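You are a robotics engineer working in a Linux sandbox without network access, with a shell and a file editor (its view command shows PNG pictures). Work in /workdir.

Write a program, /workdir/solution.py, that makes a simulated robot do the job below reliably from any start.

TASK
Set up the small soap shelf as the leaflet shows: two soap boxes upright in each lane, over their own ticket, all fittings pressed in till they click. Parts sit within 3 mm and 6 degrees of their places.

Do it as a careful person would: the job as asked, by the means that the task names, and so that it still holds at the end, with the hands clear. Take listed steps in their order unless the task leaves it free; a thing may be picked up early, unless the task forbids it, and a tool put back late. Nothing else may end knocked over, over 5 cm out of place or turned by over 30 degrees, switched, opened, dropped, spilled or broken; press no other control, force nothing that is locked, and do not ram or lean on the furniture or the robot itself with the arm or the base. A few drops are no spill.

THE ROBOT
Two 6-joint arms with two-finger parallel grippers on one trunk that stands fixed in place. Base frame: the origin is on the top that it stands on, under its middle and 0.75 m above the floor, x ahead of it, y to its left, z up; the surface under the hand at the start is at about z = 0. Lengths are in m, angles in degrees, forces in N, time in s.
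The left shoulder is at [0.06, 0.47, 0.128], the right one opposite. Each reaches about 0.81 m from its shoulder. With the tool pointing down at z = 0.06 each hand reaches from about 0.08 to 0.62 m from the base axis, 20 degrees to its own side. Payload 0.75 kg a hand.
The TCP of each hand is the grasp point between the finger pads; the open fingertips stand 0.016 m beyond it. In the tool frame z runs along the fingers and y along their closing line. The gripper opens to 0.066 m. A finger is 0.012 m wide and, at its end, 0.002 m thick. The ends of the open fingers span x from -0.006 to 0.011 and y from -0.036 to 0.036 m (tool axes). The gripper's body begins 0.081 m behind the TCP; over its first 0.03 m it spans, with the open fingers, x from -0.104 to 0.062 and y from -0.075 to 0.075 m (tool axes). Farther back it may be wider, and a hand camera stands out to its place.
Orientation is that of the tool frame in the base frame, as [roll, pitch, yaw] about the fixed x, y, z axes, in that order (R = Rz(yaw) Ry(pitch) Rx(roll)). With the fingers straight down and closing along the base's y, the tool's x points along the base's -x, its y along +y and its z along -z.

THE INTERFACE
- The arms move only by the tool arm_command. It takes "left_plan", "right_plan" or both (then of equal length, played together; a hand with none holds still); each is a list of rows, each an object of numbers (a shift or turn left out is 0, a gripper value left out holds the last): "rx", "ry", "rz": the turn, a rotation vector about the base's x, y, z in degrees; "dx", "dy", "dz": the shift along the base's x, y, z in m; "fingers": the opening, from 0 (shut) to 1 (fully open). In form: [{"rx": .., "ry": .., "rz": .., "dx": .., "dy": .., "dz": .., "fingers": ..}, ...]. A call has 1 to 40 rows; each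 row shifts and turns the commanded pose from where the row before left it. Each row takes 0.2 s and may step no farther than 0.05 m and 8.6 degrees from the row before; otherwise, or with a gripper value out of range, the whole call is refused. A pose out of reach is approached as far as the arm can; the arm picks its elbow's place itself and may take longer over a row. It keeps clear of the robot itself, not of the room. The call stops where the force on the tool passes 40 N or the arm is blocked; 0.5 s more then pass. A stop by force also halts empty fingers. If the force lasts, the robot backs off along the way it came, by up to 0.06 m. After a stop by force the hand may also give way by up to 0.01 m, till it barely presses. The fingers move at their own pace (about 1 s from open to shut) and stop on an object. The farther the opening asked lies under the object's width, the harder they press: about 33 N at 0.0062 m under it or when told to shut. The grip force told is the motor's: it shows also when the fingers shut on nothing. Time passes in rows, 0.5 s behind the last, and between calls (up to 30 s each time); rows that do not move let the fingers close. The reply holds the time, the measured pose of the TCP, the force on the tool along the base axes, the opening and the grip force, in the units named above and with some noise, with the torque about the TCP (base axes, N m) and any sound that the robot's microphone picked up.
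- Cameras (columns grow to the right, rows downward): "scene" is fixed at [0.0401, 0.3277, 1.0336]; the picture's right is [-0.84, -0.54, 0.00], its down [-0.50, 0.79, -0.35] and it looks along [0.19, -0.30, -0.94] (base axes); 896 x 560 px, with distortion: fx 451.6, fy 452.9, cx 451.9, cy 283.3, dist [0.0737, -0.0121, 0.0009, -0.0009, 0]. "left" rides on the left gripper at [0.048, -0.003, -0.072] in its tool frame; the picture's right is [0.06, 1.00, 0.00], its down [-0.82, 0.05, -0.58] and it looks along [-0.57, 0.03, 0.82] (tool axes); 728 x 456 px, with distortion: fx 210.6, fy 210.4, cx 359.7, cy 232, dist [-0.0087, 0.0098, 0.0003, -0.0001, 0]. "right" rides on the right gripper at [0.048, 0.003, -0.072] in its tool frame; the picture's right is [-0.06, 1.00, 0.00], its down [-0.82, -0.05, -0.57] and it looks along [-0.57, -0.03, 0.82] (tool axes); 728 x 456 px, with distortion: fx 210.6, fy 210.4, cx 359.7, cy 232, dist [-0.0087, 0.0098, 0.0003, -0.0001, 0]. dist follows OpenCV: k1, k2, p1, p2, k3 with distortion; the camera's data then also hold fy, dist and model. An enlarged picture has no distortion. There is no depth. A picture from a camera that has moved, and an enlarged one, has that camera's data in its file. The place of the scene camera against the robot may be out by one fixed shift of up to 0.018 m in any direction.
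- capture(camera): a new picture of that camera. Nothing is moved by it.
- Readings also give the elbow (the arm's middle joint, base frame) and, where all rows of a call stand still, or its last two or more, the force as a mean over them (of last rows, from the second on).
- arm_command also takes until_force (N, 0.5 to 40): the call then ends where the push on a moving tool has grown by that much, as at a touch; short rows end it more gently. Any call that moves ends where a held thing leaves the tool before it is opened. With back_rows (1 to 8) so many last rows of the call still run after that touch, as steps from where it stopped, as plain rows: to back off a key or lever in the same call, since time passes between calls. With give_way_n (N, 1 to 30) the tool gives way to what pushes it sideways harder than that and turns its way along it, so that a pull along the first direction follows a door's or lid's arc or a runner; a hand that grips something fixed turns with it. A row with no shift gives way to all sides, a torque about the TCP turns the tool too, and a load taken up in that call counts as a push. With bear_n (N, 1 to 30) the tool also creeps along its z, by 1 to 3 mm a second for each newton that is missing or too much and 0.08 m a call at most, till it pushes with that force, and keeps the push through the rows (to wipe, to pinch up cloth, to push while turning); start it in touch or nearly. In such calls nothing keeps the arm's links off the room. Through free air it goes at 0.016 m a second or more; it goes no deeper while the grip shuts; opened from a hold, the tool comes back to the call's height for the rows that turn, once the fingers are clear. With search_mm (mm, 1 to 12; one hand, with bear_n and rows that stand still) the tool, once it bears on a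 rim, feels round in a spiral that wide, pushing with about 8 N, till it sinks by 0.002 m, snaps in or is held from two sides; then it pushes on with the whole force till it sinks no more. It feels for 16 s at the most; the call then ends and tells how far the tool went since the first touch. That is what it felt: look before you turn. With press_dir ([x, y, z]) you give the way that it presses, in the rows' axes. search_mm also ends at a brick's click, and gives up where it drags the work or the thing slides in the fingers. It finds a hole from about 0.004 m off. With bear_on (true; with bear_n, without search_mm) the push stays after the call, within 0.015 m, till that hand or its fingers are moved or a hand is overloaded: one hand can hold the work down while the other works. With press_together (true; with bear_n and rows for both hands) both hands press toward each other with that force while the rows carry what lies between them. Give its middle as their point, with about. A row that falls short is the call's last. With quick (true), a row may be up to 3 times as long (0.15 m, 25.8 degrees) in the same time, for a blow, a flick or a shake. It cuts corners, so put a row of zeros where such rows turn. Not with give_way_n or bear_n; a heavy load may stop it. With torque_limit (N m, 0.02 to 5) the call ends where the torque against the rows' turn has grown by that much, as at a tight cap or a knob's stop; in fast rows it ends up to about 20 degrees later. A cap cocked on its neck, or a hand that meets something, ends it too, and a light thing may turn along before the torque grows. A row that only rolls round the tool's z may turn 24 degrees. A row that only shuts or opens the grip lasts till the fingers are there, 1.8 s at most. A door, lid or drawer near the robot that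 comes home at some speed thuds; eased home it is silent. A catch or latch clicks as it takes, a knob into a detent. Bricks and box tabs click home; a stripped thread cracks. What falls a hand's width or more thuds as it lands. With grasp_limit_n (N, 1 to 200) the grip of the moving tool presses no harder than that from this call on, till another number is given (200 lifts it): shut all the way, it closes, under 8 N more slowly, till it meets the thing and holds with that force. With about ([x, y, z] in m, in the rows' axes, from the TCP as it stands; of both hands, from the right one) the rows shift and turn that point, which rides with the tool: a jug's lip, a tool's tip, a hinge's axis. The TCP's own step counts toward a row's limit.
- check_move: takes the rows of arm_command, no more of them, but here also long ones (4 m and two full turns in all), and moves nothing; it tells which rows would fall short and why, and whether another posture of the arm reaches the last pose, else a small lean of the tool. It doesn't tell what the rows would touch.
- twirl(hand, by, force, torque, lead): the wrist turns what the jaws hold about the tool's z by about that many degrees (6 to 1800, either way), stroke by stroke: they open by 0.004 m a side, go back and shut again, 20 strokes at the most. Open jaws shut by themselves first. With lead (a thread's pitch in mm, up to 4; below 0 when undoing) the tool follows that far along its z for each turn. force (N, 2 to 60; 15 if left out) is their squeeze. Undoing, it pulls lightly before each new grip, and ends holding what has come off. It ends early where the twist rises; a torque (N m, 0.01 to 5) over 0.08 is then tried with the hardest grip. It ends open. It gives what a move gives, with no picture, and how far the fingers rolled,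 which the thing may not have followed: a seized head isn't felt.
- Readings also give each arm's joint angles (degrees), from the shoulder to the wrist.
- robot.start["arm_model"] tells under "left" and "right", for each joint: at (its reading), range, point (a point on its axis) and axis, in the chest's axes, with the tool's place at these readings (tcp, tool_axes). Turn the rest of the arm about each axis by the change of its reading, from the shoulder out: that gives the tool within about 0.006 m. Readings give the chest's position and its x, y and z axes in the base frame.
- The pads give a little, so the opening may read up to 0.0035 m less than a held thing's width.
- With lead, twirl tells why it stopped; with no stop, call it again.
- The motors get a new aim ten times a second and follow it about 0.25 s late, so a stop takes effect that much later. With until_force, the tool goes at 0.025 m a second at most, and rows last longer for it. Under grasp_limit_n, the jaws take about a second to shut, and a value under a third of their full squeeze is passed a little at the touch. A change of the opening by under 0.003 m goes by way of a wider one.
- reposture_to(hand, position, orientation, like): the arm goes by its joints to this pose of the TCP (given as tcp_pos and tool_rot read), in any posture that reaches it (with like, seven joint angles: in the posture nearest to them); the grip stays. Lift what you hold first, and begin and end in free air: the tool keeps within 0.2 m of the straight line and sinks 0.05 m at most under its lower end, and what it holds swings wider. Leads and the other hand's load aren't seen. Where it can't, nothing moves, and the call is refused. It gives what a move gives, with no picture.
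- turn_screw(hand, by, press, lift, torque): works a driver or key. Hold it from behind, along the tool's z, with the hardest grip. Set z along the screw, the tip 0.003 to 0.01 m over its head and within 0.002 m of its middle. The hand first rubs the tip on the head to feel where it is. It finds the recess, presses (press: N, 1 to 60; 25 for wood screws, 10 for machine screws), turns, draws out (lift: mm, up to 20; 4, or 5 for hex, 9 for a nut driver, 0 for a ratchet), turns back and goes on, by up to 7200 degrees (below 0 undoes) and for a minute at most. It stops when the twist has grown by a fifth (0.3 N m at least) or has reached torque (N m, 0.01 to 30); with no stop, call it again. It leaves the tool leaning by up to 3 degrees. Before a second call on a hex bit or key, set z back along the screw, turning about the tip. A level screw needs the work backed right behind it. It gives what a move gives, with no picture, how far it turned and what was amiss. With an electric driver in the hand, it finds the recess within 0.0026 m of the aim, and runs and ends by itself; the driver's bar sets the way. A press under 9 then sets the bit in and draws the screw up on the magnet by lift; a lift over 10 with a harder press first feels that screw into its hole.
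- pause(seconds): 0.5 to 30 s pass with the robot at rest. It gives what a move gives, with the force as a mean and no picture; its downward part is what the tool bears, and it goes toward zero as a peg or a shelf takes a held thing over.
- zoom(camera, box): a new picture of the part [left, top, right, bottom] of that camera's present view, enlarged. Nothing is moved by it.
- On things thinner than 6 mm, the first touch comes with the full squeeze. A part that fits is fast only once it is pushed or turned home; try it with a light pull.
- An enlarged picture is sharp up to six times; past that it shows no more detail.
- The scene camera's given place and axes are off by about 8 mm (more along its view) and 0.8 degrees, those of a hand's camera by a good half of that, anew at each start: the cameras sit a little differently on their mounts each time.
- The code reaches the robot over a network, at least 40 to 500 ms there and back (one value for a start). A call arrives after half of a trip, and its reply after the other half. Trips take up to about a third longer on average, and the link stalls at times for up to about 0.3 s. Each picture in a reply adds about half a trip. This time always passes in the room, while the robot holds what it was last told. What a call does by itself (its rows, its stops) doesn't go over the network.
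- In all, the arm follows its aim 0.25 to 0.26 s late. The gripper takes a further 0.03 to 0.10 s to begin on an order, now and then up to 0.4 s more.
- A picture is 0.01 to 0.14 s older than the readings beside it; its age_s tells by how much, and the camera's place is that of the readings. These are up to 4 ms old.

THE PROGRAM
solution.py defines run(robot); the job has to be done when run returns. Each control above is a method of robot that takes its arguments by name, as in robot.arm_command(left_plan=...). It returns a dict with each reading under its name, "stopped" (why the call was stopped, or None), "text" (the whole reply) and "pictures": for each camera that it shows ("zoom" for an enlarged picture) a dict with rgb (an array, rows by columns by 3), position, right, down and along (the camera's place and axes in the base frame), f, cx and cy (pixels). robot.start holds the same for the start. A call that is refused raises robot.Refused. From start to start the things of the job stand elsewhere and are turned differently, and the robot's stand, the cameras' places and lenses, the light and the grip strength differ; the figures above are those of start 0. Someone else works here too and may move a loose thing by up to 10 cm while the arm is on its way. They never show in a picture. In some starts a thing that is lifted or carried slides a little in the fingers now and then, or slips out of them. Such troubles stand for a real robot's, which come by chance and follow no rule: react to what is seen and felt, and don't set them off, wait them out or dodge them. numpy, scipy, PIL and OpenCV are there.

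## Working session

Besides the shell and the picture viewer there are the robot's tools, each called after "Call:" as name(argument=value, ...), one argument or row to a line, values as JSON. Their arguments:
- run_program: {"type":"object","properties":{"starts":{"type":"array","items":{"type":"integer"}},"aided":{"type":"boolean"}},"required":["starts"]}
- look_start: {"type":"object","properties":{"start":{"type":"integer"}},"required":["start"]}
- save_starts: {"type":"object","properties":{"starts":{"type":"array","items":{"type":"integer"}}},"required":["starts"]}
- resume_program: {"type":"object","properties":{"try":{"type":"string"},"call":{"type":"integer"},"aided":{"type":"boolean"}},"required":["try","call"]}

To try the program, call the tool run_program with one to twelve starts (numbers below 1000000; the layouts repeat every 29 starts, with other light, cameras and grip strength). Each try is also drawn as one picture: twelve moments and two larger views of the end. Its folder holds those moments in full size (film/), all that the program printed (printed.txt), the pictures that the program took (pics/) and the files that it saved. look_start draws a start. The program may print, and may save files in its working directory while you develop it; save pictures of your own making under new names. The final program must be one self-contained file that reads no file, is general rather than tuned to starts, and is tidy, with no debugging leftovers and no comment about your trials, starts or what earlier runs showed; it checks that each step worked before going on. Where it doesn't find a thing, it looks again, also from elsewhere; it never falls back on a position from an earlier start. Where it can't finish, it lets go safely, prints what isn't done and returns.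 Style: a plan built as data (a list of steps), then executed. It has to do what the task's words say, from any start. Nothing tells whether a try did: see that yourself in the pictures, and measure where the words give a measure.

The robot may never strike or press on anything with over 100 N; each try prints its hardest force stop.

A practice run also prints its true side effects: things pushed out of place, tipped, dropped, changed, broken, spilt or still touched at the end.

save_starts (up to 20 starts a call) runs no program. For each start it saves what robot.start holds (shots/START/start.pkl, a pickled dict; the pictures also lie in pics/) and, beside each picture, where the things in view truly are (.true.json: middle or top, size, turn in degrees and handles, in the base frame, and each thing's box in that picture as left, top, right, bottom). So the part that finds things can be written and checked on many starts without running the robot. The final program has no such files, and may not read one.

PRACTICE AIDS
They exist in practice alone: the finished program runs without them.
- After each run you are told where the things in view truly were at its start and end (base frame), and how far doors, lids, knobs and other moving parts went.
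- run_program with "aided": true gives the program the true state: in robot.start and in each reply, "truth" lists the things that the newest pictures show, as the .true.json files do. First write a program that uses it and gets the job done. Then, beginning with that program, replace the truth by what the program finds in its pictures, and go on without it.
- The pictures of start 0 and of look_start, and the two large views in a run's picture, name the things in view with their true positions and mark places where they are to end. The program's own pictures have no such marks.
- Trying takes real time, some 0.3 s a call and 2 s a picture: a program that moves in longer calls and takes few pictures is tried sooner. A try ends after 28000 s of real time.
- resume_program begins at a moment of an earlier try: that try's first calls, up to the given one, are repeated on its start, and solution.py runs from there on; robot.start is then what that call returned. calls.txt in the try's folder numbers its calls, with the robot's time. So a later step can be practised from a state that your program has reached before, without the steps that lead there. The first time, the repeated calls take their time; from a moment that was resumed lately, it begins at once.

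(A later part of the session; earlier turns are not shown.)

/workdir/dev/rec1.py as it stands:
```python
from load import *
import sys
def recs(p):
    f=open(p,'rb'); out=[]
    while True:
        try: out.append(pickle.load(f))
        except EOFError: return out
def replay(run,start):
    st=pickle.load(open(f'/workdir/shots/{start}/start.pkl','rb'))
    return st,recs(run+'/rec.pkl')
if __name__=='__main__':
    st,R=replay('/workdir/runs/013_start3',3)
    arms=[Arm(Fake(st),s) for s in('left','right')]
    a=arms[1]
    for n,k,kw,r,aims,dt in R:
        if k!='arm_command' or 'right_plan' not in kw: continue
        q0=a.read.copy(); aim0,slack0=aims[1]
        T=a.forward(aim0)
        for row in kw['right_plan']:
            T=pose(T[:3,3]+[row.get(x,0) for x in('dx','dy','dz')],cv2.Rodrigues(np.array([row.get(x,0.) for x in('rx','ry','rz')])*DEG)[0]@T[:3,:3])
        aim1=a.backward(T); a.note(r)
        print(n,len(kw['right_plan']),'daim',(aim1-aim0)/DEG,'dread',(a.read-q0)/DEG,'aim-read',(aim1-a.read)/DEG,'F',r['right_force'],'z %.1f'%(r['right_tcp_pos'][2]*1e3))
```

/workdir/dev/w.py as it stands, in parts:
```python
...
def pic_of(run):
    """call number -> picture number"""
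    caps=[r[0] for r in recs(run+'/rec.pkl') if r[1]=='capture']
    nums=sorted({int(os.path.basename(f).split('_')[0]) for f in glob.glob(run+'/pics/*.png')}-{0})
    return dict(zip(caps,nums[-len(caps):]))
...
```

Call:
run_program(
  starts=[20,21,22,23,24,25,26,27,28],
)

```text
start 20: the program ran to its end; ended at 1232 s after 631 calls; force stops 0; side effects: none; picture: runs/049_start20/film.png
truly, at the start (base frame, m): slotted shelf base middle [0.249, 0.073, 0.011], turned -168.0 degrees; lavender soap box middle [0.221, -0.269, 0.026], turned 1.0 degrees; lavender soap box middle [0.345, -0.198, 0.026], turned 153.0 degrees; olive soap box middle [0.424, -0.364, 0.026], turned -177.0 degrees; olive soap box middle [0.128, -0.291, 0.026], turned -57.0 degrees; orange soap box middle [0.261, -0.374, 0.026], turned 179.0 degrees; orange soap box middle [0.471, -0.215, 0.026], turned -79.0 degrees; lane divider middle [0.382, 0.254, 0.023], turned -105.0 degrees; lane divider middle [0.414, 0.45, 0.023], turned 180.0 degrees; lane divider middle [0.148, 0.263, 0.023], turned 82.0 degrees; lane divider middle [0.589, 0.542, 0.023], turned 51.0 degrees; front fence middle [0.418, 0.326, 0.014], turned -96.0 degrees; back stop middle [0.467, 0.092, 0.028], turned 168.0 degrees; lavender price ticket middle [0.498, 0.196, 0.016], turned -66.0 degrees; front fence middle [0.338, 0.479, 0.014], turned -55.0 degrees; back stop middle [0.267, 0.492, 0.028], turned 22.0 degrees
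truly, at the end (base frame, m): slotted shelf base middle [0.249, 0.073, 0.011], turned -168.0 degrees; lavender soap box middle [0.328, 0.109, 0.047], turned -168.0 degrees; lavender soap box middle [0.334, 0.077, 0.047], turned -168.0 degrees; olive soap box middle [0.252, 0.059, 0.047], turned -167.0 degrees; olive soap box middle [0.246, 0.09, 0.047], turned 13.0 degrees; orange soap box middle [0.164, 0.073, 0.047], turned -168.0 degrees; orange soap box middle [0.17, 0.042, 0.047], turned -168.0 degrees; lane divider middle [0.375, 0.087, 0.037], turned -167.0 degrees; lane divider middle [0.129, 0.033, 0.037], turned -168.0 degrees; lane divider middle [0.211, 0.051, 0.037], turned 12.0 degrees; lane divider middle [0.293, 0.069, 0.037], turned 13.0 degrees; front fence middle [0.323, 0.127, 0.028], turned 13.0 degrees; back stop middle [0.177, 0.012, 0.042], turned -168.0 degrees; lavender price ticket middle [0.317, 0.155, 0.03], turned -167.0 degrees; front fence middle [0.241, 0.109, 0.028], turned 12.0 degrees; back stop middle [0.341, 0.048, 0.042], turned -168.0 degrees
At the olive box at 0, -18 mm on the base: the hand has met something on its way down.
20 of 20 parts are in place.
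cpu 123

start 21: the program crashed; ended at 1193 s after 609 calls; force stops 0; side effects: none; picture: runs/049_start21/film.png
truly, at the start (base frame, m): slotted shelf base middle [0.373, 0.04, 0.011], turned -88.0 degrees; lavender soap box middle [0.121, 0.065, 0.026], turned -108.0 degrees; lavender soap box middle [0.151, -0.138, 0.026], turned -6.0 degrees; olive soap box middle [0.073, -0.227, 0.026], turned 167.0 degrees; olive soap box middle [0.338, -0.198, 0.026], turned 32.0 degrees; orange soap box middle [0.199, -0.269, 0.026], turned -64.0 degrees; orange soap box middle [0.286, -0.311, 0.026], turned -164.0 degrees; lane divider middle [0.293, 0.267, 0.023], turned -95.0 degrees; lane divider middle [0.262, 0.447, 0.023], turned 135.0 degrees; lane divider middle [0.491, 0.536, 0.023], turned -96.0 degrees; lane divider middle [0.389, 0.331, 0.023], turned 167.0 degrees; front fence middle [0.448, 0.35, 0.014], turned -107.0 degrees; back stop middle [0.167, 0.187, 0.028], turned 6.0 degrees; lavender price ticket middle [0.359, 0.225, 0.016], turned -176.0 degrees; front fence middle [0.354, 0.493, 0.014], turned -57.0 degrees; back stop middle [0.632, 0.432, 0.028], turned 113.0 degrees
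truly, at the end (base frame, m): slotted shelf base middle [0.373, 0.04, 0.011], turned -88.0 degrees; lavender soap box middle [0.352, 0.124, 0.047], turned -88.0 degrees; lavender soap box middle [0.384, 0.124, 0.047], turned 92.0 degrees; olive soap box middle [0.387, 0.04, 0.047], turned 91.0 degrees; olive soap box middle [0.355, 0.039, 0.047], turned -88.0 degrees; orange soap box middle [0.39, -0.043, 0.047], turned -89.0 degrees; orange soap box middle [0.357, -0.045, 0.047], turned -88.0 degrees; lane divider middle [0.385, 0.082, 0.037], turned -88.0 degrees; lane divider middle [0.39, -0.086, 0.037], turned 92.0 degrees; lane divider middle [0.383, 0.166, 0.037], turned -88.0 degrees; lane divider middle [0.388, -0.002, 0.037], turned 92.0 degrees; front fence middle [0.339, -0.045, 0.028], turned 92.0 degrees; back stop middle [0.417, 0.041, 0.042], turned -88.0 degrees; lavender price ticket middle [0.305, 0.122, 0.03], turned -88.0 degrees; front fence middle [0.337, 0.039, 0.028], turned -88.0 degrees; back stop middle [0.42, -0.043, 0.042], turned -88.0 degrees
At the back stop at 84, 44.4 mm on the base: the back stop has slid in the fingers.
At the olive ticket at 0, -64.7 mm on the base: the olive ticket has slid in the fingers.
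At the olive ticket at 0, -64.7 mm on the base: the olive ticket gives way instead of going in.
At the olive ticket at 0, -64.7 mm on the base: the olive ticket gives way instead of going in.
At the olive ticket at 0, -64.7 mm on the base: the olive ticket gives way instead of going in.
At the olive ticket at 0, -64.7 mm on the base: the olive ticket is not where it was.
At the olive ticket at 0, -64.7 mm on the base: the olive ticket is not where it was.
Traceback (most recent call last):
  File "solution.py", line 7, in run
    core.run(Counted(robot)); print('cpu',round(time.process_time()))
    ~~~~~~~~^^^^^^^^^^^^^^^^
  File "/tmp/_all.py", line 2220, in run
    job.carry_out(step)
    ~~~~~~~~~~~~~^^^^^^
  File "/tmp/_all.py", line 2179, in carry_out
    self.advance(step)
    ~~~~~~~~~~~~^^^^^^
  File "/tmp/_all.py", line 2169, in advance
    self.pick(move)
    ~~~~~~~~~^^^^^^
  File "/tmp/_all.py", line 1974, in pick
    fit = self.refit(view, thing)
  File "/tmp/_all.py", line 1903, in refit
    for turn, searches in tries + [(np.pi, [coarse, fine])] * (thing.upright and not thing.kind.two_faced):
                                  ~~~~~~~~~~~~~~~~~~~~~~~~~~^~~~~~~~~~~~~~~~~~~~~~~~~~~~~~~~~~~~~~~~~~~~~~
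TypeError: can't multiply sequence by non-int of type 'numpy.bool'

start 22: the program ran to its end; ended at 808 s after 425 calls; force stops 3, the hardest at 49 N; side effects: none; picture: runs/049_start22/film.png
truly, at the start (base frame, m): slotted shelf base middle [0.378, 0.05, 0.011], turned -90.0 degrees; lavender soap box middle [0.501, -0.294, 0.026], turned 78.0 degrees; lavender soap box middle [0.325, -0.243, 0.026], turned -112.0 degrees; olive soap box middle [0.486, -0.165, 0.026], turned -63.0 degrees; olive soap box middle [0.402, -0.189, 0.026], turned 116.0 degrees; orange soap box middle [0.287, -0.356, 0.026], turned -163.0 degrees; orange soap box middle [0.135, -0.148, 0.026], turned 82.0 degrees; lane divider middle [0.276, 0.32, 0.023], turned 85.0 degrees; lane divider middle [0.119, 0.175, 0.023], turned 144.0 degrees; lane divider middle [0.415, 0.404, 0.023], turned -73.0 degrees; lane divider middle [0.38, 0.236, 0.023], turned 84.0 degrees; front fence middle [0.548, 0.399, 0.014], turned 151.0 degrees; back stop middle [0.507, 0.185, 0.028], turned -180.0 degrees; lavender price ticket middle [0.535, 0.331, 0.016], turned 100.0 degrees; front fence middle [0.282, 0.405, 0.014], turned -156.0 degrees; back stop middle [0.406, 0.313, 0.028], turned 33.0 degrees
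truly, at the end (base frame, m): slotted shelf base middle [0.378, 0.05, 0.011], turned -90.0 degrees; lavender soap box middle [0.501, -0.294, 0.026], turned 78.0 degrees; lavender soap box middle [0.325, -0.243, 0.026], turned -112.0 degrees; olive soap box middle [0.486, -0.165, 0.026], turned -63.0 degrees; olive soap box middle [0.402, -0.189, 0.026], turned 116.0 degrees; orange soap box middle [0.287, -0.356, 0.026], turned -163.0 degrees; orange soap box middle [0.135, -0.148, 0.026], turned 82.0 degrees; lane divider middle [0.392, 0.092, 0.037], turned 90.0 degrees; lane divider middle [0.392, -0.076, 0.038], turned 90.0 degrees; lane divider middle [0.392, 0.176, 0.037], turned -90.0 degrees; lane divider middle [0.392, -0.013, 0.023], turned -136.0 degrees; front fence middle [0.342, 0.134, 0.028], turned 90.0 degrees; back stop middle [0.507, 0.185, 0.028], turned -180.0 degrees; lavender price ticket middle [0.535, 0.331, 0.016], turned 100.0 degrees; front fence middle [0.342, 0.05, 0.028], turned 89.0 degrees; back stop middle [0.406, 0.313, 0.028], turned 33.0 degrees
At the divider at 126, 14 mm on the base: stopped in row 6 (right hand): the force on the tool passed its limit at 42 N (the readings are from after the stop).
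At the divider at 126, 14 mm on the base: the divider has slid in the fingers.
At the divider at 126, 14 mm on the base: stopped in row 6 (right hand): the force on the tool passed its limit at 49 N (the readings are from after the stop).
At the divider at 126, 14 mm on the base: stopped in row 4 (right hand): the force on the tool passed its limit at 44 N (the readings are from after the stop).
At the divider at 126, 14 mm on the base: the hand has met something on its way down.
At the divider at 126, 14 mm on the base: the divider is not where it was.
At the front fence at 84, -36 mm on the base: the front fence is not where it was.
At the front fence at 84, -36 mm on the base: the front fence has met the rim of its slot.
At the front fence at 84, -36 mm on the base: the front fence gives way instead of going in.
At the front fence at 84, -36 mm on the base: the front fence gives way instead of going in.
At the front fence at 84, -36 mm on the base: the front fence gives way instead of going in.
At the front fence at 84, -36 mm on the base: the front fence has met the rim of its slot.
At the front fence at 84, -36 mm on the base: the front fence gives way instead of going in.
At the front fence at 84, -36 mm on the base: the front fence gives way instead of going in.
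At the front fence at 84, -36 mm on the base: the front fence gives way instead of going in.
At the front fence at 84, -36 mm on the base: the front fence has met the rim of its slot.
Giving up: the front fence at 84, -36 mm on the base could not be placed.
Not done: the front fence at 84, -36 mm on the base.
Not done: the lavender box at -84, -18 mm on the base.
Not done: the olive box at 0, -18 mm on the base.
Not done: the orange box at 84, -18 mm on the base.
Not done: the lavender box at -84, 13.5 mm on the base.
Not done: the olive box at 0, 13.5 mm on the base.
Not done: the orange box at 84, 13.5 mm on the base.
Not done: the back stop at -84, 44.4 mm on the base.
Not done: the back stop at 0, 44.4 mm on the base.
Not done: the back stop at 84, 44.4 mm on the base.
Not done: the lavender ticket at -84, -64.7 mm on the base.
Not done: the olive ticket at 0, -64.7 mm on the base.
Not done: the orange ticket at 84, -64.7 mm on the base.
Not done: the flag at 134, -65 mm on the base.
6 of 20 parts are in place.
cpu 134

start 23: the program ran to its end; ended at 1328 s after 653 calls; force stops 0; side effects: none; picture: runs/049_start23/film.png
truly, at the start (base frame, m): slotted shelf base middle [0.378, 0.15, 0.011], turned -90.0 degrees; lavender soap box middle [0.126, -0.072, 0.026], turned -82.0 degrees; lavender soap box middle [0.385, -0.188, 0.026], turned 136.0 degrees; olive soap box middle [0.58, -0.2, 0.026], turned 104.0 degrees; olive soap box middle [0.283, -0.203, 0.026], turned 2.0 degrees; orange soap box middle [0.369, -0.049, 0.026], turned 169.0 degrees; orange soap box middle [0.2, 0.017, 0.026], turned -20.0 degrees; lane divider middle [0.213, 0.329, 0.023], turned -83.0 degrees; lane divider middle [0.391, 0.38, 0.023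], turned 110.0 degrees; lane divider middle [0.256, 0.636, 0.023], turned -105.0 degrees; lane divider middle [0.214, 0.569, 0.023], turned -103.0 degrees; front fence middle [0.617, 0.401, 0.014], turned -169.0 degrees; back stop middle [0.646, 0.473, 0.028], turned -107.0 degrees; lavender price ticket middle [0.507, 0.212, 0.016], turned 50.0 degrees; front fence middle [0.493, 0.493, 0.014], turned -77.0 degrees; back stop middle [0.387, 0.669, 0.028], turned -60.0 degrees
truly, at the end (base frame, m): slotted shelf base middle [0.377, 0.15, 0.011], turned -90.0 degrees; lavender soap box middle [0.359, 0.235, 0.047], turned -90.0 degrees; lavender soap box middle [0.392, 0.235, 0.047], turned -90.0 degrees; olive soap box middle [0.391, 0.151, 0.047], turned -90.0 degrees; olive soap box middle [0.358, 0.151, 0.047], turned 90.0 degrees; orange soap box middle [0.39, 0.066, 0.047], turned 90.0 degrees; orange soap box middle [0.359, 0.067, 0.047], turned -90.0 degrees; lane divider middle [0.391, 0.192, 0.037], turned 90.0 degrees; lane divider middle [0.391, 0.276, 0.037], turned 90.0 degrees; lane divider middle [0.391, 0.108, 0.037], turned 90.0 degrees; lane divider middle [0.391, 0.024, 0.037], turned 90.0 degrees; front fence middle [0.341, 0.067, 0.028], turned 90.0 degrees; back stop middle [0.421, 0.15, 0.042], turned -90.0 degrees; lavender price ticket middle [0.312, 0.235, 0.029], turned -91.0 degrees; front fence middle [0.341, 0.151, 0.028], turned -90.0 degrees; back stop middle [0.421, 0.066, 0.042], turned -90.0 degrees
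At the divider at 126, 14 mm on the base: no divider can be brought to its place.
At the divider at 126, 14 mm on the base: no divider can be brought to its place.
20 of 20 parts are in place.
cpu 229

start 24: the program ran to its end; ended at 1214 s after 688 calls; force stops 0; side effects: none; picture: runs/049_start24/film.png
truly, at the start (base frame, m): slotted shelf base middle [0.378, 0.0, 0.011], turned -90.0 degrees; lavender soap box middle [0.123, -0.213, 0.026], turned -67.0 degrees; lavender soap box middle [0.29, -0.315, 0.026], turned -109.0 degrees; olive soap box middle [0.498, -0.152, 0.026], turned -88.0 degrees; olive soap box middle [0.17, -0.114, 0.026], turned -140.0 degrees; orange soap box middle [0.397, -0.261, 0.026], turned -172.0 degrees; orange soap box middle [0.2, -0.33, 0.026], turned 128.0 degrees; lane divider middle [0.384, 0.207, 0.023], turned 108.0 degrees; lane divider middle [0.578, 0.321, 0.023], turned 168.0 degrees; lane divider middle [0.448, 0.281, 0.023], turned -79.0 degrees; lane divider middle [0.393, 0.482, 0.023], turned 170.0 degrees; front fence middle [0.351, 0.332, 0.014], turned -84.0 degrees; back stop middle [0.226, 0.461, 0.028], turned -62.0 degrees; lavender price ticket middle [0.3, -0.23, 0.016], turned -149.0 degrees; front fence middle [0.477, 0.36, 0.014], turned -156.0 degrees; back stop middle [0.206, 0.175, 0.028], turned 30.0 degrees
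truly, at the end (base frame, m): slotted shelf base middle [0.378, 0.0, 0.011], turned -90.0 degrees; lavender soap box middle [0.359, 0.083, 0.047], turned 90.0 degrees; lavender soap box middle [0.392, 0.085, 0.047], turned -90.0 degrees; olive soap box middle [0.359, 0.001, 0.047], turned -90.0 degrees; olive soap box middle [0.392, 0.0, 0.047], turned -91.0 degrees; orange soap box middle [0.359, -0.083, 0.047], turned -90.0 degrees; orange soap box middle [0.392, -0.084, 0.047], turned 90.0 degrees; lane divider middle [0.392, 0.042, 0.037], turned 90.0 degrees; lane divider middle [0.392, -0.126, 0.037], turned -90.0 degrees; lane divider middle [0.392, 0.126, 0.037], turned -90.0 degrees; lane divider middle [0.392, -0.042, 0.037], turned 90.0 degrees; front fence middle [0.342, 0.0, 0.028], turned -89.0 degrees; back stop middle [0.422, -0.084, 0.042], turned -90.0 degrees; lavender price ticket middle [0.313, 0.084, 0.03], turned -90.0 degrees; front fence middle [0.342, -0.084, 0.028], turned -90.0 degrees; back stop middle [0.422, 0.084, 0.042], turned -90.0 degrees
At the lavender box at -84, -18 mm on the base: something is in the way of the hand.
At the lavender box at -84, -18 mm on the base: something is in the way of the hand.
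At the olive box at 0, 13.5 mm on the base: the olive box has slid in the fingers.
At the orange box at 84, 13.5 mm on the base: the orange box has slid in the fingers.
At the flag at 134, -65 mm on the base: the flag has slid in the fingers.
20 of 20 parts are in place.
cpu 126

start 25: the program ran to its end; ended at 1007 s after 576 calls; force stops 0; side effects: none; picture: runs/049_start25/film.png
truly, at the start (base frame, m): slotted shelf base middle [0.278, 0.1, 0.011], turned -90.0 degrees; lavender soap box middle [0.134, -0.196, 0.026], turned -72.0 degrees; lavender soap box middle [0.157, -0.313, 0.026], turned 77.0 degrees; olive soap box middle [0.245, -0.269, 0.026], turned 151.0 degrees; olive soap box middle [0.512, -0.217, 0.026], turned -118.0 degrees; orange soap box middle [0.114, -0.028, 0.026], turned -128.0 degrees; orange soap box middle [0.37, -0.142, 0.026], turned 143.0 degrees; lane divider middle [0.456, 0.365, 0.023], turned 86.0 degrees; lane divider middle [0.072, 0.166, 0.023], turned -135.0 degrees; lane divider middle [0.409, 0.606, 0.023], turned -106.0 degrees; lane divider middle [0.228, 0.461, 0.023], turned 2.0 degrees; front fence middle [0.566, 0.393, 0.014], turned -149.0 degrees; back stop middle [0.558, 0.492, 0.028], turned -100.0 degrees; lavender price ticket middle [0.407, 0.19, 0.016], turned -97.0 degrees; front fence middle [0.337, 0.329, 0.014], turned -81.0 degrees; back stop middle [0.432, 0.454, 0.028], turned 118.0 degrees
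truly, at the end (base frame, m): slotted shelf base middle [0.278, 0.1, 0.011], turned -90.0 degrees; lavender soap box middle [0.261, 0.184, 0.047], turned -90.0 degrees; lavender soap box middle [0.293, 0.184, 0.047], turned 90.0 degrees; olive soap box middle [0.259, 0.1, 0.047], turned -90.0 degrees; olive soap box middle [0.291, 0.101, 0.047], turned -92.0 degrees; orange soap box middle [0.259, 0.017, 0.047], turned -90.0 degrees; orange soap box middle [0.293, 0.018, 0.047], turned -90.0 degrees; lane divider middle [0.292, -0.026, 0.037], turned 90.0 degrees; lane divider middle [0.292, 0.226, 0.037], turned -90.0 degrees; lane divider middle [0.292, 0.142, 0.037], turned -90.0 degrees; lane divider middle [0.292, 0.058, 0.037], turned 90.0 degrees; front fence middle [0.242, 0.016, 0.028], turned -90.0 degrees; back stop middle [0.322, 0.016, 0.042], turned -90.0 degrees; lavender price ticket middle [0.213, 0.184, 0.03], turned -90.0 degrees; front fence middle [0.242, 0.184, 0.028], turned -90.0 degrees; back stop middle [0.322, 0.1, 0.042], turned -90.0 degrees
At the olive box at 0, -18 mm on the base: the olive box is not where it was.
20 of 20 parts are in place.
cpu 144

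start 26: the program ran to its end; ended at 818 s after 347 calls; force stops 0; side effects: none; picture: runs/049_start26/film.png
truly, at the start (base frame, m): slotted shelf base middle [0.334, -0.011, 0.011], turned -90.0 degrees; lavender soap box middle [0.165, -0.129, 0.026], turned 92.0 degrees; lavender soap box middle [0.292, -0.364, 0.026], turned -16.0 degrees; olive soap box middle [0.357, -0.245, 0.026], turned 165.0 degrees; olive soap box middle [0.476, -0.366, 0.026], turned 149.0 degrees; orange soap box middle [0.496, -0.28, 0.026], turned 90.0 degrees; orange soap box middle [0.061, -0.272, 0.026], turned -82.0 degrees; lane divider middle [0.169, 0.101, 0.023], turned 97.0 degrees; lane divider middle [0.272, 0.272, 0.023], turned -29.0 degrees; lane divider middle [0.434, 0.41, 0.023], turned 85.0 degrees; lane divider middle [0.299, 0.397, 0.023], turned -76.0 degrees; front fence middle [0.46, 0.545, 0.014], turned 102.0 degrees; back stop middle [0.448, 0.2, 0.028], turned -44.0 degrees; lavender price ticket middle [0.462, 0.13, 0.016], turned -77.0 degrees; front fence middle [0.134, 0.205, 0.014], turned -117.0 degrees; back stop middle [0.425, 0.322, 0.028], turned -7.0 degrees
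truly, at the end (base frame, m): slotted shelf base middle [0.334, -0.011, 0.011], turned -90.0 degrees; lavender soap box middle [0.165, -0.129, 0.026], turned 92.0 degrees; lavender soap box middle [0.292, -0.364, 0.026], turned -16.0 degrees; olive soap box middle [0.357, -0.245, 0.026], turned 165.0 degrees; olive soap box middle [0.476, -0.366, 0.026], turned 149.0 degrees; orange soap box middle [0.496, -0.28, 0.026], turned 90.0 degrees; orange soap box middle [0.061, -0.272, 0.026], turned -82.0 degrees; lane divider middle [0.348, -0.053, 0.037], turned 90.0 degrees; lane divider middle [0.349, -0.137, 0.037], turned -90.0 degrees; lane divider middle [0.347, 0.115, 0.037], turned 90.0 degrees; lane divider middle [0.348, 0.031, 0.037], turned -90.0 degrees; front fence middle [0.46, 0.545, 0.014], turned 102.0 degrees; back stop middle [0.448, 0.2, 0.028], turned -44.0 degrees; lavender price ticket middle [0.462, 0.13, 0.016], turned -77.0 degrees; front fence middle [0.134, 0.205, 0.014], turned -117.0 degrees; back stop middle [0.425, 0.322, 0.028], turned -7.0 degrees
At the divider at 126, 14 mm on the base: stopped in row 5 (right hand): the held thing left the tool.
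At the divider at 126, 14 mm on the base: no divider can be brought to its place.
At the divider at 126, 14 mm on the base: no divider can be brought to its place.
At the divider at 126, 14 mm on the base: no divider can be brought to its place.
At the divider at 126, 14 mm on the base: no divider can be brought to its place.
At the divider at 126, 14 mm on the base: no divider can be brought to its place.
At the divider at 126, 14 mm on the base: no divider can be brought to its place.
At the divider at 126, 14 mm on the base: no divider can be brought to its place.
At the divider at 126, 14 mm on the base: no divider can be brought to its place.
At the divider at 126, 14 mm on the base: no divider can be brought to its place.
Giving up: the divider at 126, 14 mm on the base could not be placed.
Not done: the divider at 126, 14 mm on the base.
Not done: the front fence at -84, -36 mm on the base.
Not done: the front fence at 0, -36 mm on the base.
Not done: the front fence at 84, -36 mm on the base.
Not done: the lavender box at -84, -18 mm on the base.
Not done: the olive box at 0, -18 mm on the base.
Not done: the orange box at 84, -18 mm on the base.
Not done: the lavender box at -84, 13.5 mm on the base.
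Not done: the olive box at 0, 13.5 mm on the base.
Not done: the orange box at 84, 13.5 mm on the base.
Not done: the back stop at -84, 44.4 mm on the base.
Not done: the back stop at 0, 44.4 mm on the base.
Not done: the back stop at 84, 44.4 mm on the base.
Not done: the lavender ticket at -84, -64.7 mm on the base.
Not done: the olive ticket at 0, -64.7 mm on the base.
Not done: the orange ticket at 84, -64.7 mm on the base.
Not done: the flag at 134, -65 mm on the base.
3 of 20 parts are in place.
cpu 196

start 27: the program ran to its end; ended at 1449 s after 671 calls; force stops 0; side effects: none; picture: runs/049_start27/film.png
truly, at the start (base frame, m): slotted shelf base middle [0.328, 0.0, 0.011], turned -90.0 degrees; lavender soap box middle [0.478, -0.318, 0.026], turned -1.0 degrees; lavender soap box middle [0.065, -0.202, 0.026], turned -180.0 degrees; olive soap box middle [0.222, -0.296, 0.026], turned 68.0 degrees; olive soap box middle [0.149, -0.068, 0.026], turned -168.0 degrees; orange soap box middle [0.319, -0.331, 0.026], turned -176.0 degrees; orange soap box middle [0.298, -0.24, 0.026], turned -108.0 degrees; lane divider middle [0.453, 0.423, 0.023], turned -47.0 degrees; lane divider middle [0.25, 0.451, 0.023], turned -140.0 degrees; lane divider middle [0.3, 0.31, 0.023], turned -89.0 degrees; lane divider middle [0.288, 0.378, 0.023], turned -89.0 degrees; front fence middle [0.406, 0.217, 0.014], turned -101.0 degrees; back stop middle [0.231, 0.253, 0.028], turned -93.0 degrees; lavender price ticket middle [0.447, 0.042, 0.016], turned 77.0 degrees; front fence middle [0.342, 0.232, 0.014], turned -110.0 degrees; back stop middle [0.466, 0.331, 0.028], turned -119.0 degrees
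truly, at the end (base frame, m): slotted shelf base middle [0.328, 0.0, 0.011], turned -90.0 degrees; lavender soap box middle [0.308, 0.084, 0.047], turned 90.0 degrees; lavender soap box middle [0.34, 0.084, 0.047], turned -92.0 degrees; olive soap box middle [0.309, -0.001, 0.047], turned 90.0 degrees; olive soap box middle [0.341, 0.0, 0.047], turned -91.0 degrees; orange soap box middle [0.309, -0.084, 0.047], turned -90.0 degrees; orange soap box middle [0.342, -0.084, 0.047], turned -90.0 degrees; lane divider middle [0.342, -0.126, 0.037], turned 90.0 degrees; lane divider middle [0.342, 0.042, 0.037], turned -90.0 degrees; lane divider middle [0.342, 0.126, 0.037], turned -90.0 degrees; lane divider middle [0.342, -0.042, 0.037], turned 90.0 degrees; front fence middle [0.292, 0.084, 0.028], turned -90.0 degrees; back stop middle [0.372, 0.084, 0.042], turned -90.0 degrees; lavender price ticket middle [0.263, 0.084, 0.029], turned -90.0 degrees; front fence middle [0.292, 0.0, 0.028], turned -90.0 degrees; back stop middle [0.372, 0.0, 0.042], turned -90.0 degrees
At the divider at -126, 14 mm on the base: no divider can be brought to its place.
At the divider at -126, 14 mm on the base: no divider can be brought to its place.
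At the divider at -126, 14 mm on the base: no divider can be brought to its place.
At the divider at -126, 14 mm on the base: no divider can be brought to its place.
At the divider at -126, 14 mm on the base: no divider can be brought to its place.
At the divider at -126, 14 mm on the base: no divider can be brought to its place.
At the divider at -126, 14 mm on the base: no divider can be brought to its place.
At the divider at -126, 14 mm on the base: no divider can be brought to its place.
20 of 20 parts are in place.
cpu 218

start 28: the program ran to its end; ended at 1241 s after 696 calls; force stops 0; side effects: none; picture: runs/049_start28/film.png
truly, at the start (base frame, m): slotted shelf base middle [0.237, 0.068, 0.011], turned -58.0 degrees; lavender soap box middle [0.396, -0.235, 0.026], turned 107.0 degrees; lavender soap box middle [0.614, -0.314, 0.026], turned 9.0 degrees; olive soap box middle [0.535, -0.232, 0.026], turned -131.0 degrees; olive soap box middle [0.237, -0.208, 0.026], turned 72.0 degrees; orange soap box middle [0.323, -0.207, 0.026], turned -85.0 degrees; orange soap box middle [0.326, -0.337, 0.026], turned -81.0 degrees; lane divider middle [0.175, 0.366, 0.023], turned -34.0 degrees; lane divider middle [0.665, 0.528, 0.023], turned 15.0 degrees; lane divider middle [0.286, 0.503, 0.023], turned 164.0 degrees; lane divider middle [0.399, 0.287, 0.023], turned -98.0 degrees; front fence middle [0.573, 0.402, 0.014], turned 39.0 degrees; back stop middle [0.349, 0.387, 0.028], turned -47.0 degrees; lavender price ticket middle [0.439, 0.117, 0.016], turned 94.0 degrees; front fence middle [0.505, 0.559, 0.014], turned 67.0 degrees; back stop middle [0.382, 0.46, 0.028], turned 42.0 degrees
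truly, at the end (base frame, m): slotted shelf base middle [0.237, 0.068, 0.011], turned -58.0 degrees; lavender soap box middle [0.178, 0.131, 0.047], turned -58.0 degrees; lavender soap box middle [0.205, 0.145, 0.047], turned 122.0 degrees; olive soap box middle [0.249, 0.075, 0.047], turned 121.0 degrees; olive soap box middle [0.222, 0.058, 0.047], turned 121.0 degrees; orange soap box middle [0.293, 0.004, 0.047], turned 121.0 degrees; orange soap box middle [0.265, -0.012, 0.047], turned -58.0 degrees; lane divider middle [0.271, 0.04, 0.037], turned -58.0 degrees; lane divider middle [0.315, -0.032, 0.037], turned 122.0 degrees; lane divider middle [0.227, 0.111, 0.037], turned -59.0 degrees; lane divider middle [0.183, 0.183, 0.037], turned 122.0 degrees; front fence middle [0.163, 0.121, 0.028], turned -59.0 degrees; back stop middle [0.231, 0.163, 0.042], turned -58.0 degrees; lavender price ticket middle [0.138, 0.106, 0.03], turned -58.0 degrees; front fence middle [0.251, -0.022, 0.028], turned 122.0 degrees; back stop middle [0.319, 0.02, 0.042], turned -58.0 degrees
At the divider at 126, 14 mm on the base: the divider has met the rim of its slot.
At the lavender box at -84, 13.5 mm on the base: the hand has met something on its way down.
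At the lavender box at -84, 13.5 mm on the base: the hand has met something on its way down.
At the lavender box at -84, 13.5 mm on the base: the hand has met something on its way down.
At the lavender box at -84, 13.5 mm on the base: the hand has met something on its way down.
At the lavender box at -84, 13.5 mm on the base: the hand has met something on its way down.
At the lavender box at -84, 13.5 mm on the base: the hand has met something on its way down.
At the lavender box at -84, 13.5 mm on the base: the hand has met something on its way down.
At the lavender box at -84, 13.5 mm on the base: the hand has met something on its way down.
At the lavender box at -84, 13.5 mm on the base: the hand has met something on its way down.
20 of 20 parts are in place.
cpu 157
```

```bash
cd /workdir/runs; awk '/^#4 /,0' 049_start22/log.txt | head -120 | cut -c1-175
```

```text
#4 call 134 t=284 the divider at 42, 14 mm on the base left final from [381.1 237.8 23.0] tips (0, 0, 18) slant 10/10
  seen 1.00 206 [-0.0 0.0 -0.2 0.2 -0.2 -0.8]
    at [0.3 -0.6 0.3] [0.3 0.0 -0.2] F [0.1 0.9 3.0] 
    at [-1.1 0.3 0.0] [-0.1 -0.2 0.1] F [0.5 1.5 2.2] 
    at [0.2 -0.2 -0.8] [-0.1 0.2 0.0] F [0.2 1.0 2.0] 
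  gripped 1.9 of 3 F 32.9
  held 0.89 117 [-0.2 -0.3 -0.1 0.5 -0.2 0.4] open 1.9
  base 0.72 496 [-0.0 -0.2 -0.8 -0.0 -0.0 0.0]
    at [-0.9 0.1 1.1] [-0.4 0.2 -0.0] F [2.9 2.8 1.4] 
    at [0.7 0.4 1.8] [0.2 -0.3 -0.1] F [1.6 1.9 2.0] 
    at [0.7 0.5 5.9] [0.4 -0.4 0.1] F [-4.0 -3.0 9.9] 
    >> call 148 arm_command  : snap
    wiggle
    at [0.0 -0.2 0.7] [0.4 0.0 0.1] F [0.4 -0.5 6.1] 
    at [-0.6 -0.5 0.0] [0.4 0.1 0.1] F [3.9 2.7 8.5] 
    at [-1.1 0.3 0.3] [0.6 0.3 0.0] F [7.1 4.4 0.6] released
#5 call 151 t=234 the divider at 126, 14 mm on the base right final from [119.2 175.4 23.0] tips (0, 30, 18) slant 20/20
  seen 0.96 231 [-0.6 3.0 0.0 -0.1 -0.0 0.1]
    at [0.1 0.1 5.0] [0.0 0.5 0.0] F [-10.8 -0.1 0.8] 
    at [-0.5 0.2 0.1] [0.2 0.9 0.1] F [-11.5 0.4 -0.8] 
    at [-0.5 -1.2 0.4] [-0.2 0.5 0.2] F [-2.1 -0.9 2.2] 
    at [1.4 -0.1 -2.5] [-0.1 -0.3 -0.1] F [8.9 -1.1 0.2] 
  gripped 1.9 of 3 F 32.9
    >> call 162 arm_command  : pop
  held 0.30 41 [-1.3 0.8 -0.4 0.1 -0.6 0.2] open 2.6
  base 0.52 440 [0.7 0.1 -0.5 0.1 -0.1 0.1]
    >> call 164 arm_command stopped in row 6 (right hand): the force on the tool passed its limit at 42 N (the reading 
  TROUBLE at call 164: stopped in row 6 (right hand): the force on the tool passed its limit at 42 N (the readings are from after the stop); open 3.5 tips [368.9 -64.9 109.1]
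  held 0.71 54 [-0.5 1.7 1.0 7.4 -0.2 0.3] open 2.9
  TROUBLE at call 168: the divider has slid in the fingers; open 2.9 tips [365.3 -65.5 108.8]
  held 0.29 24 [0.3 -0.0 -0.4 0.7 -0.8 -0.6] open 2.9
  base 0.49 328 [0.8 -0.2 -0.5 -0.1 -0.1 0.1]
    >> call 172 arm_command stopped in row 6 (right hand): the force on the tool passed its limit at 49 N (the reading 
  TROUBLE at call 172: stopped in row 6 (right hand): the force on the tool passed its limit at 49 N (the readings are from after the stop); open 2.6 tips [369.6 -68.7 78.1]
  held 0.24 18 [0.1 -0.2 0.3 -0.5 0.3 -0.3] open 1.9
  base 0.50 333 [0.7 -0.4 -0.3 -0.1 -0.1 0.1]
    >> call 177 arm_command stopped in row 4 (right hand): the force on the tool passed its limit at 44 N (the reading 
  TROUBLE at call 177: stopped in row 4 (right hand): the force on the tool passed its limit at 44 N (the readings are from after the stop); open 1.9 tips [366.4 -68.3 84.5]
  held 0.32 25 [0.0 -0.1 0.2 0.1 0.6 -0.4] open 1.9
    at [-8.3 1.2 32.4] [0.0 3.3 -0.0] F [0.2 -0.7 20.7] 
  TROUBLE at call 182: the hand has met something on its way down; open 1.9 tips [140.1 158.0 63.6]
  held 0.43 33 [0.4 0.1 -0.6 0.7 -0.4 -0.2] open 1.9
    at [1.4 2.1 -1.0] [-0.3 -1.5 -0.3] F [0.6 1.2 6.4] 
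    at [0.7 -0.0 -1.6] [-0.2 -0.1 -0.2] F [-0.9 0.8 6.5] 
    at [-2.1 -0.0 2.6] [0.1 0.6 -0.0] F [2.9 0.4 13.1] 
    at [-2.1 -0.0 2.6] [0.1 0.6 -0.0] F [2.9 0.4 13.1] 
    at [-2.4 -0.1 2.7] [0.2 0.7 -0.1] F [2.7 1.4 15.3] 
    at [-2.3 -2.1 1.5] [0.3 0.5 0.0] F [0.2 -0.2 2.1] released
#6 call 192 t=395 the divider at 126, 14 mm on the base right final from [180.0 180.0 23.0] tips (0, 0, 18) slant 30/30
  seen 0.99 174 [0.4 24.1 -0.1 -0.1 0.3 0.8]
  TROUBLE at call 194: the divider is not where it was; open 65.9 tips [180.7 178.3 62.3]
  world: wanting [] []
#7 call 204 t=411 the divider at 126, 14 mm on the base right final from [179.5 155.8 22.9] tips (0, 0, 18) slant 30/30
  seen 0.95 196 [0.2 -4.9 -0.0 0.0 0.1 -0.1]
    at [0.5 1.0 0.8] [0.1 0.3 -0.0] F [-1.6 0.1 2.6] 
    at [0.5 -0.0 -0.5] [-0.0 -0.4 -0.0] F [0.3 -0.2 1.0] 
    at [-1.1 -0.2 0.5] [-0.0 0.1 -0.1] F [-2.3 0.9 2.2] 
  gripped 1.9 of 3 F 33.0
  held 0.83 100 [0.2 1.0 -0.2 1.5 -0.2 -0.2] open 1.9
  base 0.50 365 [0.3 0.4 -0.3 0.0 -0.1 0.0]
    at [-1.3 -1.4 1.6] [0.0 0.3 -0.0] F [-0.8 0.9 1.1] 
    at [-0.4 0.8 1.3] [0.0 0.3 -0.1] F [-0.9 0.3 1.5] 
    at [0.0 0.2 0.1] [0.2 -0.2 -0.2] F [-0.6 0.8 1.3] 
    at [-0.1 0.1 5.4] [0.3 0.0 0.2] F [1.9 -5.4 8.5] 
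    at [0.1 -0.7 4.4] [0.1 0.0 0.1] F [2.3 -3.1 15.2] 
    >> call 221 arm_command  : snap
    wiggle
    at [0.9 -1.0 2.0] [-0.2 0.1 -0.2] F [1.5 -0.9 9.0] 
    at [0.9 -1.0 2.0] [-0.3 0.1 -0.1] F [0.5 -0.0 11.8] 
    at [0.7 -1.1 2.0] [-0.4 0.2 -0.2] F [0.3 -0.3 -0.4] released
#8 call 224 t=321 the front fence at -84, -36 mm on the base left final from [549.6 401.7 13.5] tips (0, 0, 11) slant 0/0
  seen 0.92 115 [0.5 0.2 -0.1 -0.4 -0.1 0.9]
    at [0.3 0.9 0.5] [0.0 0.1 0.2] F [-0.3 1.8 2.3] 
    at [0.4 0.7 0.5] [-0.1 0.1 0.1] F [0.5 1.4 2.1] 
    at [0.3 0.4 0.8] [0.1 0.1 0.1] F [-0.2 2.5 2.4] 
  gripped 1.9 of 3 F 32.9
  held 0.83 57 [-0.4 0.4 -0.2 0.2 0.6 0.4] open 1.9
  base 0.85 495 [-0.5 -0.3 -0.5 -0.1 0.1 -0.0]
    at [-1.0 0.3 1.1] [-0.1 -0.0 -0.2] F [1.1 0.5 2.8] 
    at [-0.2 0.2 0.9] [0.1 -0.3 0.2] F [1.1 0.9 2.3] 
    at [0.3 0.1 1.7] [0.2 -0.4 0.2] F [0.7 0.8 4.5] 
    >> call 239 arm_command  : snap
    at [0.6 -0.1 0.9] [0.2 -0.5 0.2] F [2.8 0.4 6.0] 
    at [0.6 -0.2 0.9] [0.1 -0.5 0.2] F [-0.2 -1.1 6.4] 
    at [0.8 0.1 0.8] [0.2 -0.5 0.2] F [2.0 2.3 -0.1] released
#9 call 242 t=484 the front fence at 0, -36 mm on the base left final from [282.7 408.0 13.5] tips (0, 0, 11) slant 0/0
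  seen 0.97 121 [0.4 -0.5 -0.1 0.2 0.0 -0.1]
    at [0.3 0.1 -0.2] [-0.2 -0.0 -0.1] F [0.7 0.7 2.8] 
    at [-0.8 0.6 -0.7] [0.2 0.1 0.4] F [-0.6 1.9 2.4] 
    at [0.3 0.0 -0.1] [-0.0 -0.3 -0.3] F [-0.2 1.0 2.5] 
  gripped 1.9 of 3 F 32.8
  held 0.82 56 [0.6 -0.4 -0.0 -0.6 -0.5 0.6] open 1.9
  base 0.77 453 [-0.5 -0.7 -0.6 -0.1 0.1 -0.0]
    at [0.1 1.2 2.3] [-0.2 -0.4 0.1] F [0.7 0.9 1.9] 
    at [-0.4 0.3 0.4] [0.1 0.1 0.1] F [0.8 2.2 2.3] 
    at [0.8 -0.1 1.2] [0.2 -0.3 -0.3] F [1.5 1.2 2.5] 
    at [1.2 -0.1 0.6] [0.1 -0.1 -0.2] F [0.2 1.3 3.9] 
    >> call 257 arm_command  : snap
    at [0.9 0.2 -0.5] [0.1 -0.1 -0.0] F [-0.5 0.9 5.9] 
    at [0.8 0.2 -0.5] [0.1 -0.1 -0.0] F [-2.1 -1.2 7.3] 
    at [0.3 0.2 -0.4] [-0.0 0.0 -0.0] F [-1.0 -0.8 -0.7] released
#10 call 260 t=516 the front fence at 84, -36 mm on the base left final from [370.1 507.5 13.5] tips (0, 0, 11) slant 10/10
  seen 0.00 0 [-6.0 0.4 0.0 0.0 0.0 -3.0]
  TROUBLE at call 262: the front fence is not where it was; open 65.9 tips [370.1 507.0 55.8]
  world: wanting [] [('front fence', '[440.1 486.5 13.5]', 'up')]
#11 call 272 t=543 the front fence at 84, -36 mm on the base left final from [440.1 486.5 13.5] tips (0, 0, 11) slant 10/10
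  seen 0.90 108 [0.1 0.9 -0.1 -0.2 -0.1 0.9]
    at [-0.2 0.2 1.0] [0.2 -0.1 0.3] F [-0.1 1.9 2.3] 
    at [0.1 0.7 0.2] [0.2 -0.2 0.2] F [-0.2 0.8 2.6] 
    at [-0.2 0.5 0.6] [-0.1 0.4 0.2] F [-0.8 0.1 2.5] 
  gripped 1.9 of 3 F 32.9
  held 0.94 48 [-0.4 -0.1 -0.1 -0.8 0.4 0.7] open 1.9
  base 0.80 555 [-0.2 -0.7 -1.0 -0.1 0.1 0.0]
    at [-0.7 1.1 2.2] [0.2 0.1 -0.2] F [1.8 1.6 2.5] 
    at [-0.5 0.4 0.1] [0.2 0.1 0.1] F [1.8 1.6 1.6] 
    at [0.1 0.2 2.2] [0.1 -0.2 -0.1] F [1.9 2.2 9.9] 
    at [0.2 0.3 2.2] [0.1 -0.3 -0.1] F [-5.2 -2.7 1.2] 
    at [0.9 0.6 2.3] [0.0 -0.2 -0.2] F [-8.8 -5.2 1.2] 
    at [1.0 0.8 2.2] [0.1 -0.2 0.1] F [2.2 2.2 11.8] 
    at [3.2 1.7 12.9] [0.5 -1.2 0.3] F [1.5 0.3 20.6] 
```

View /workdir/runs/049_start22/film.png

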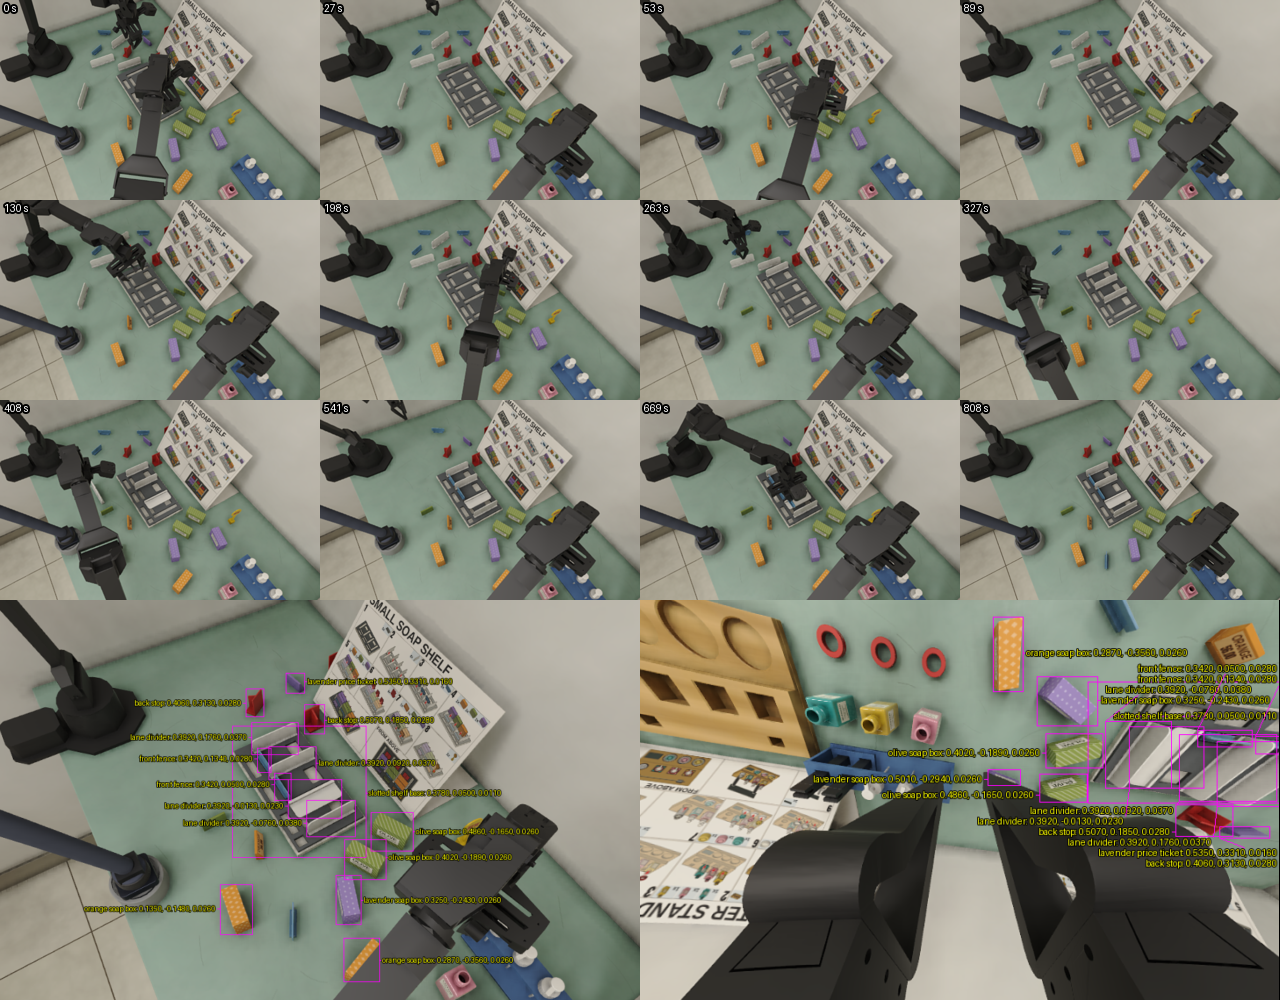

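```bash
cd /workdir/runs/049_start22; sed -n 150,170p calls.txt | cut -c1-200; ls pics | grep png | awk -F_ '$1>=150 && $1<=185' | tr '\n' ' '; python3 - <<'E'
import sys; sys.path.insert(0,'/workdir/dev')
from w import *
p=pic_of('.'); print({k:v for k,v in p.items() if 150<k<195})
ims=[cv2.imread('v05a.jpg')]+[cv2.imread(glob.glob(f'pics/{v:03d}_*.png')[0]) for k,v in p.items() if 160<k<186]
ims=[cv2.resize(i,(728,456)) for i in ims]+[np.zeros((456,728,3),'u1')]*6
cv2.imwrite('/tmp/m.jpg',np.vstack([np.hstack(ims[k:k+2]) for k in (0,2,4)]))
E
```

```text
150 312.5 s arm_command
151 314.9 s arm_command
152 320.9 s arm_command
153 327.2 s arm_command
154 327.2 s capture
155 328.9 s arm_command
156 330.1 s arm_command
157 331.0 s arm_command
158 332.4 s arm_command
159 333.4 s arm_command
160 334.4 s arm_command
161 336.7 s arm_command
162 341.6 s arm_command
163 341.7 s capture
164 344.2 s arm_command
165 345.0 s arm_command
166 346.3 s arm_command
167 348.8 s arm_command
168 348.9 s capture
169 350.2 s arm_command
170 352.8 s arm_command
152_left.png 162_left.png 171_left.png 183_right.png {154: 183, 163: 192, 168: 198, 171: 201, 176: 206, 181: 212, 186: 218, 194: 226}
```

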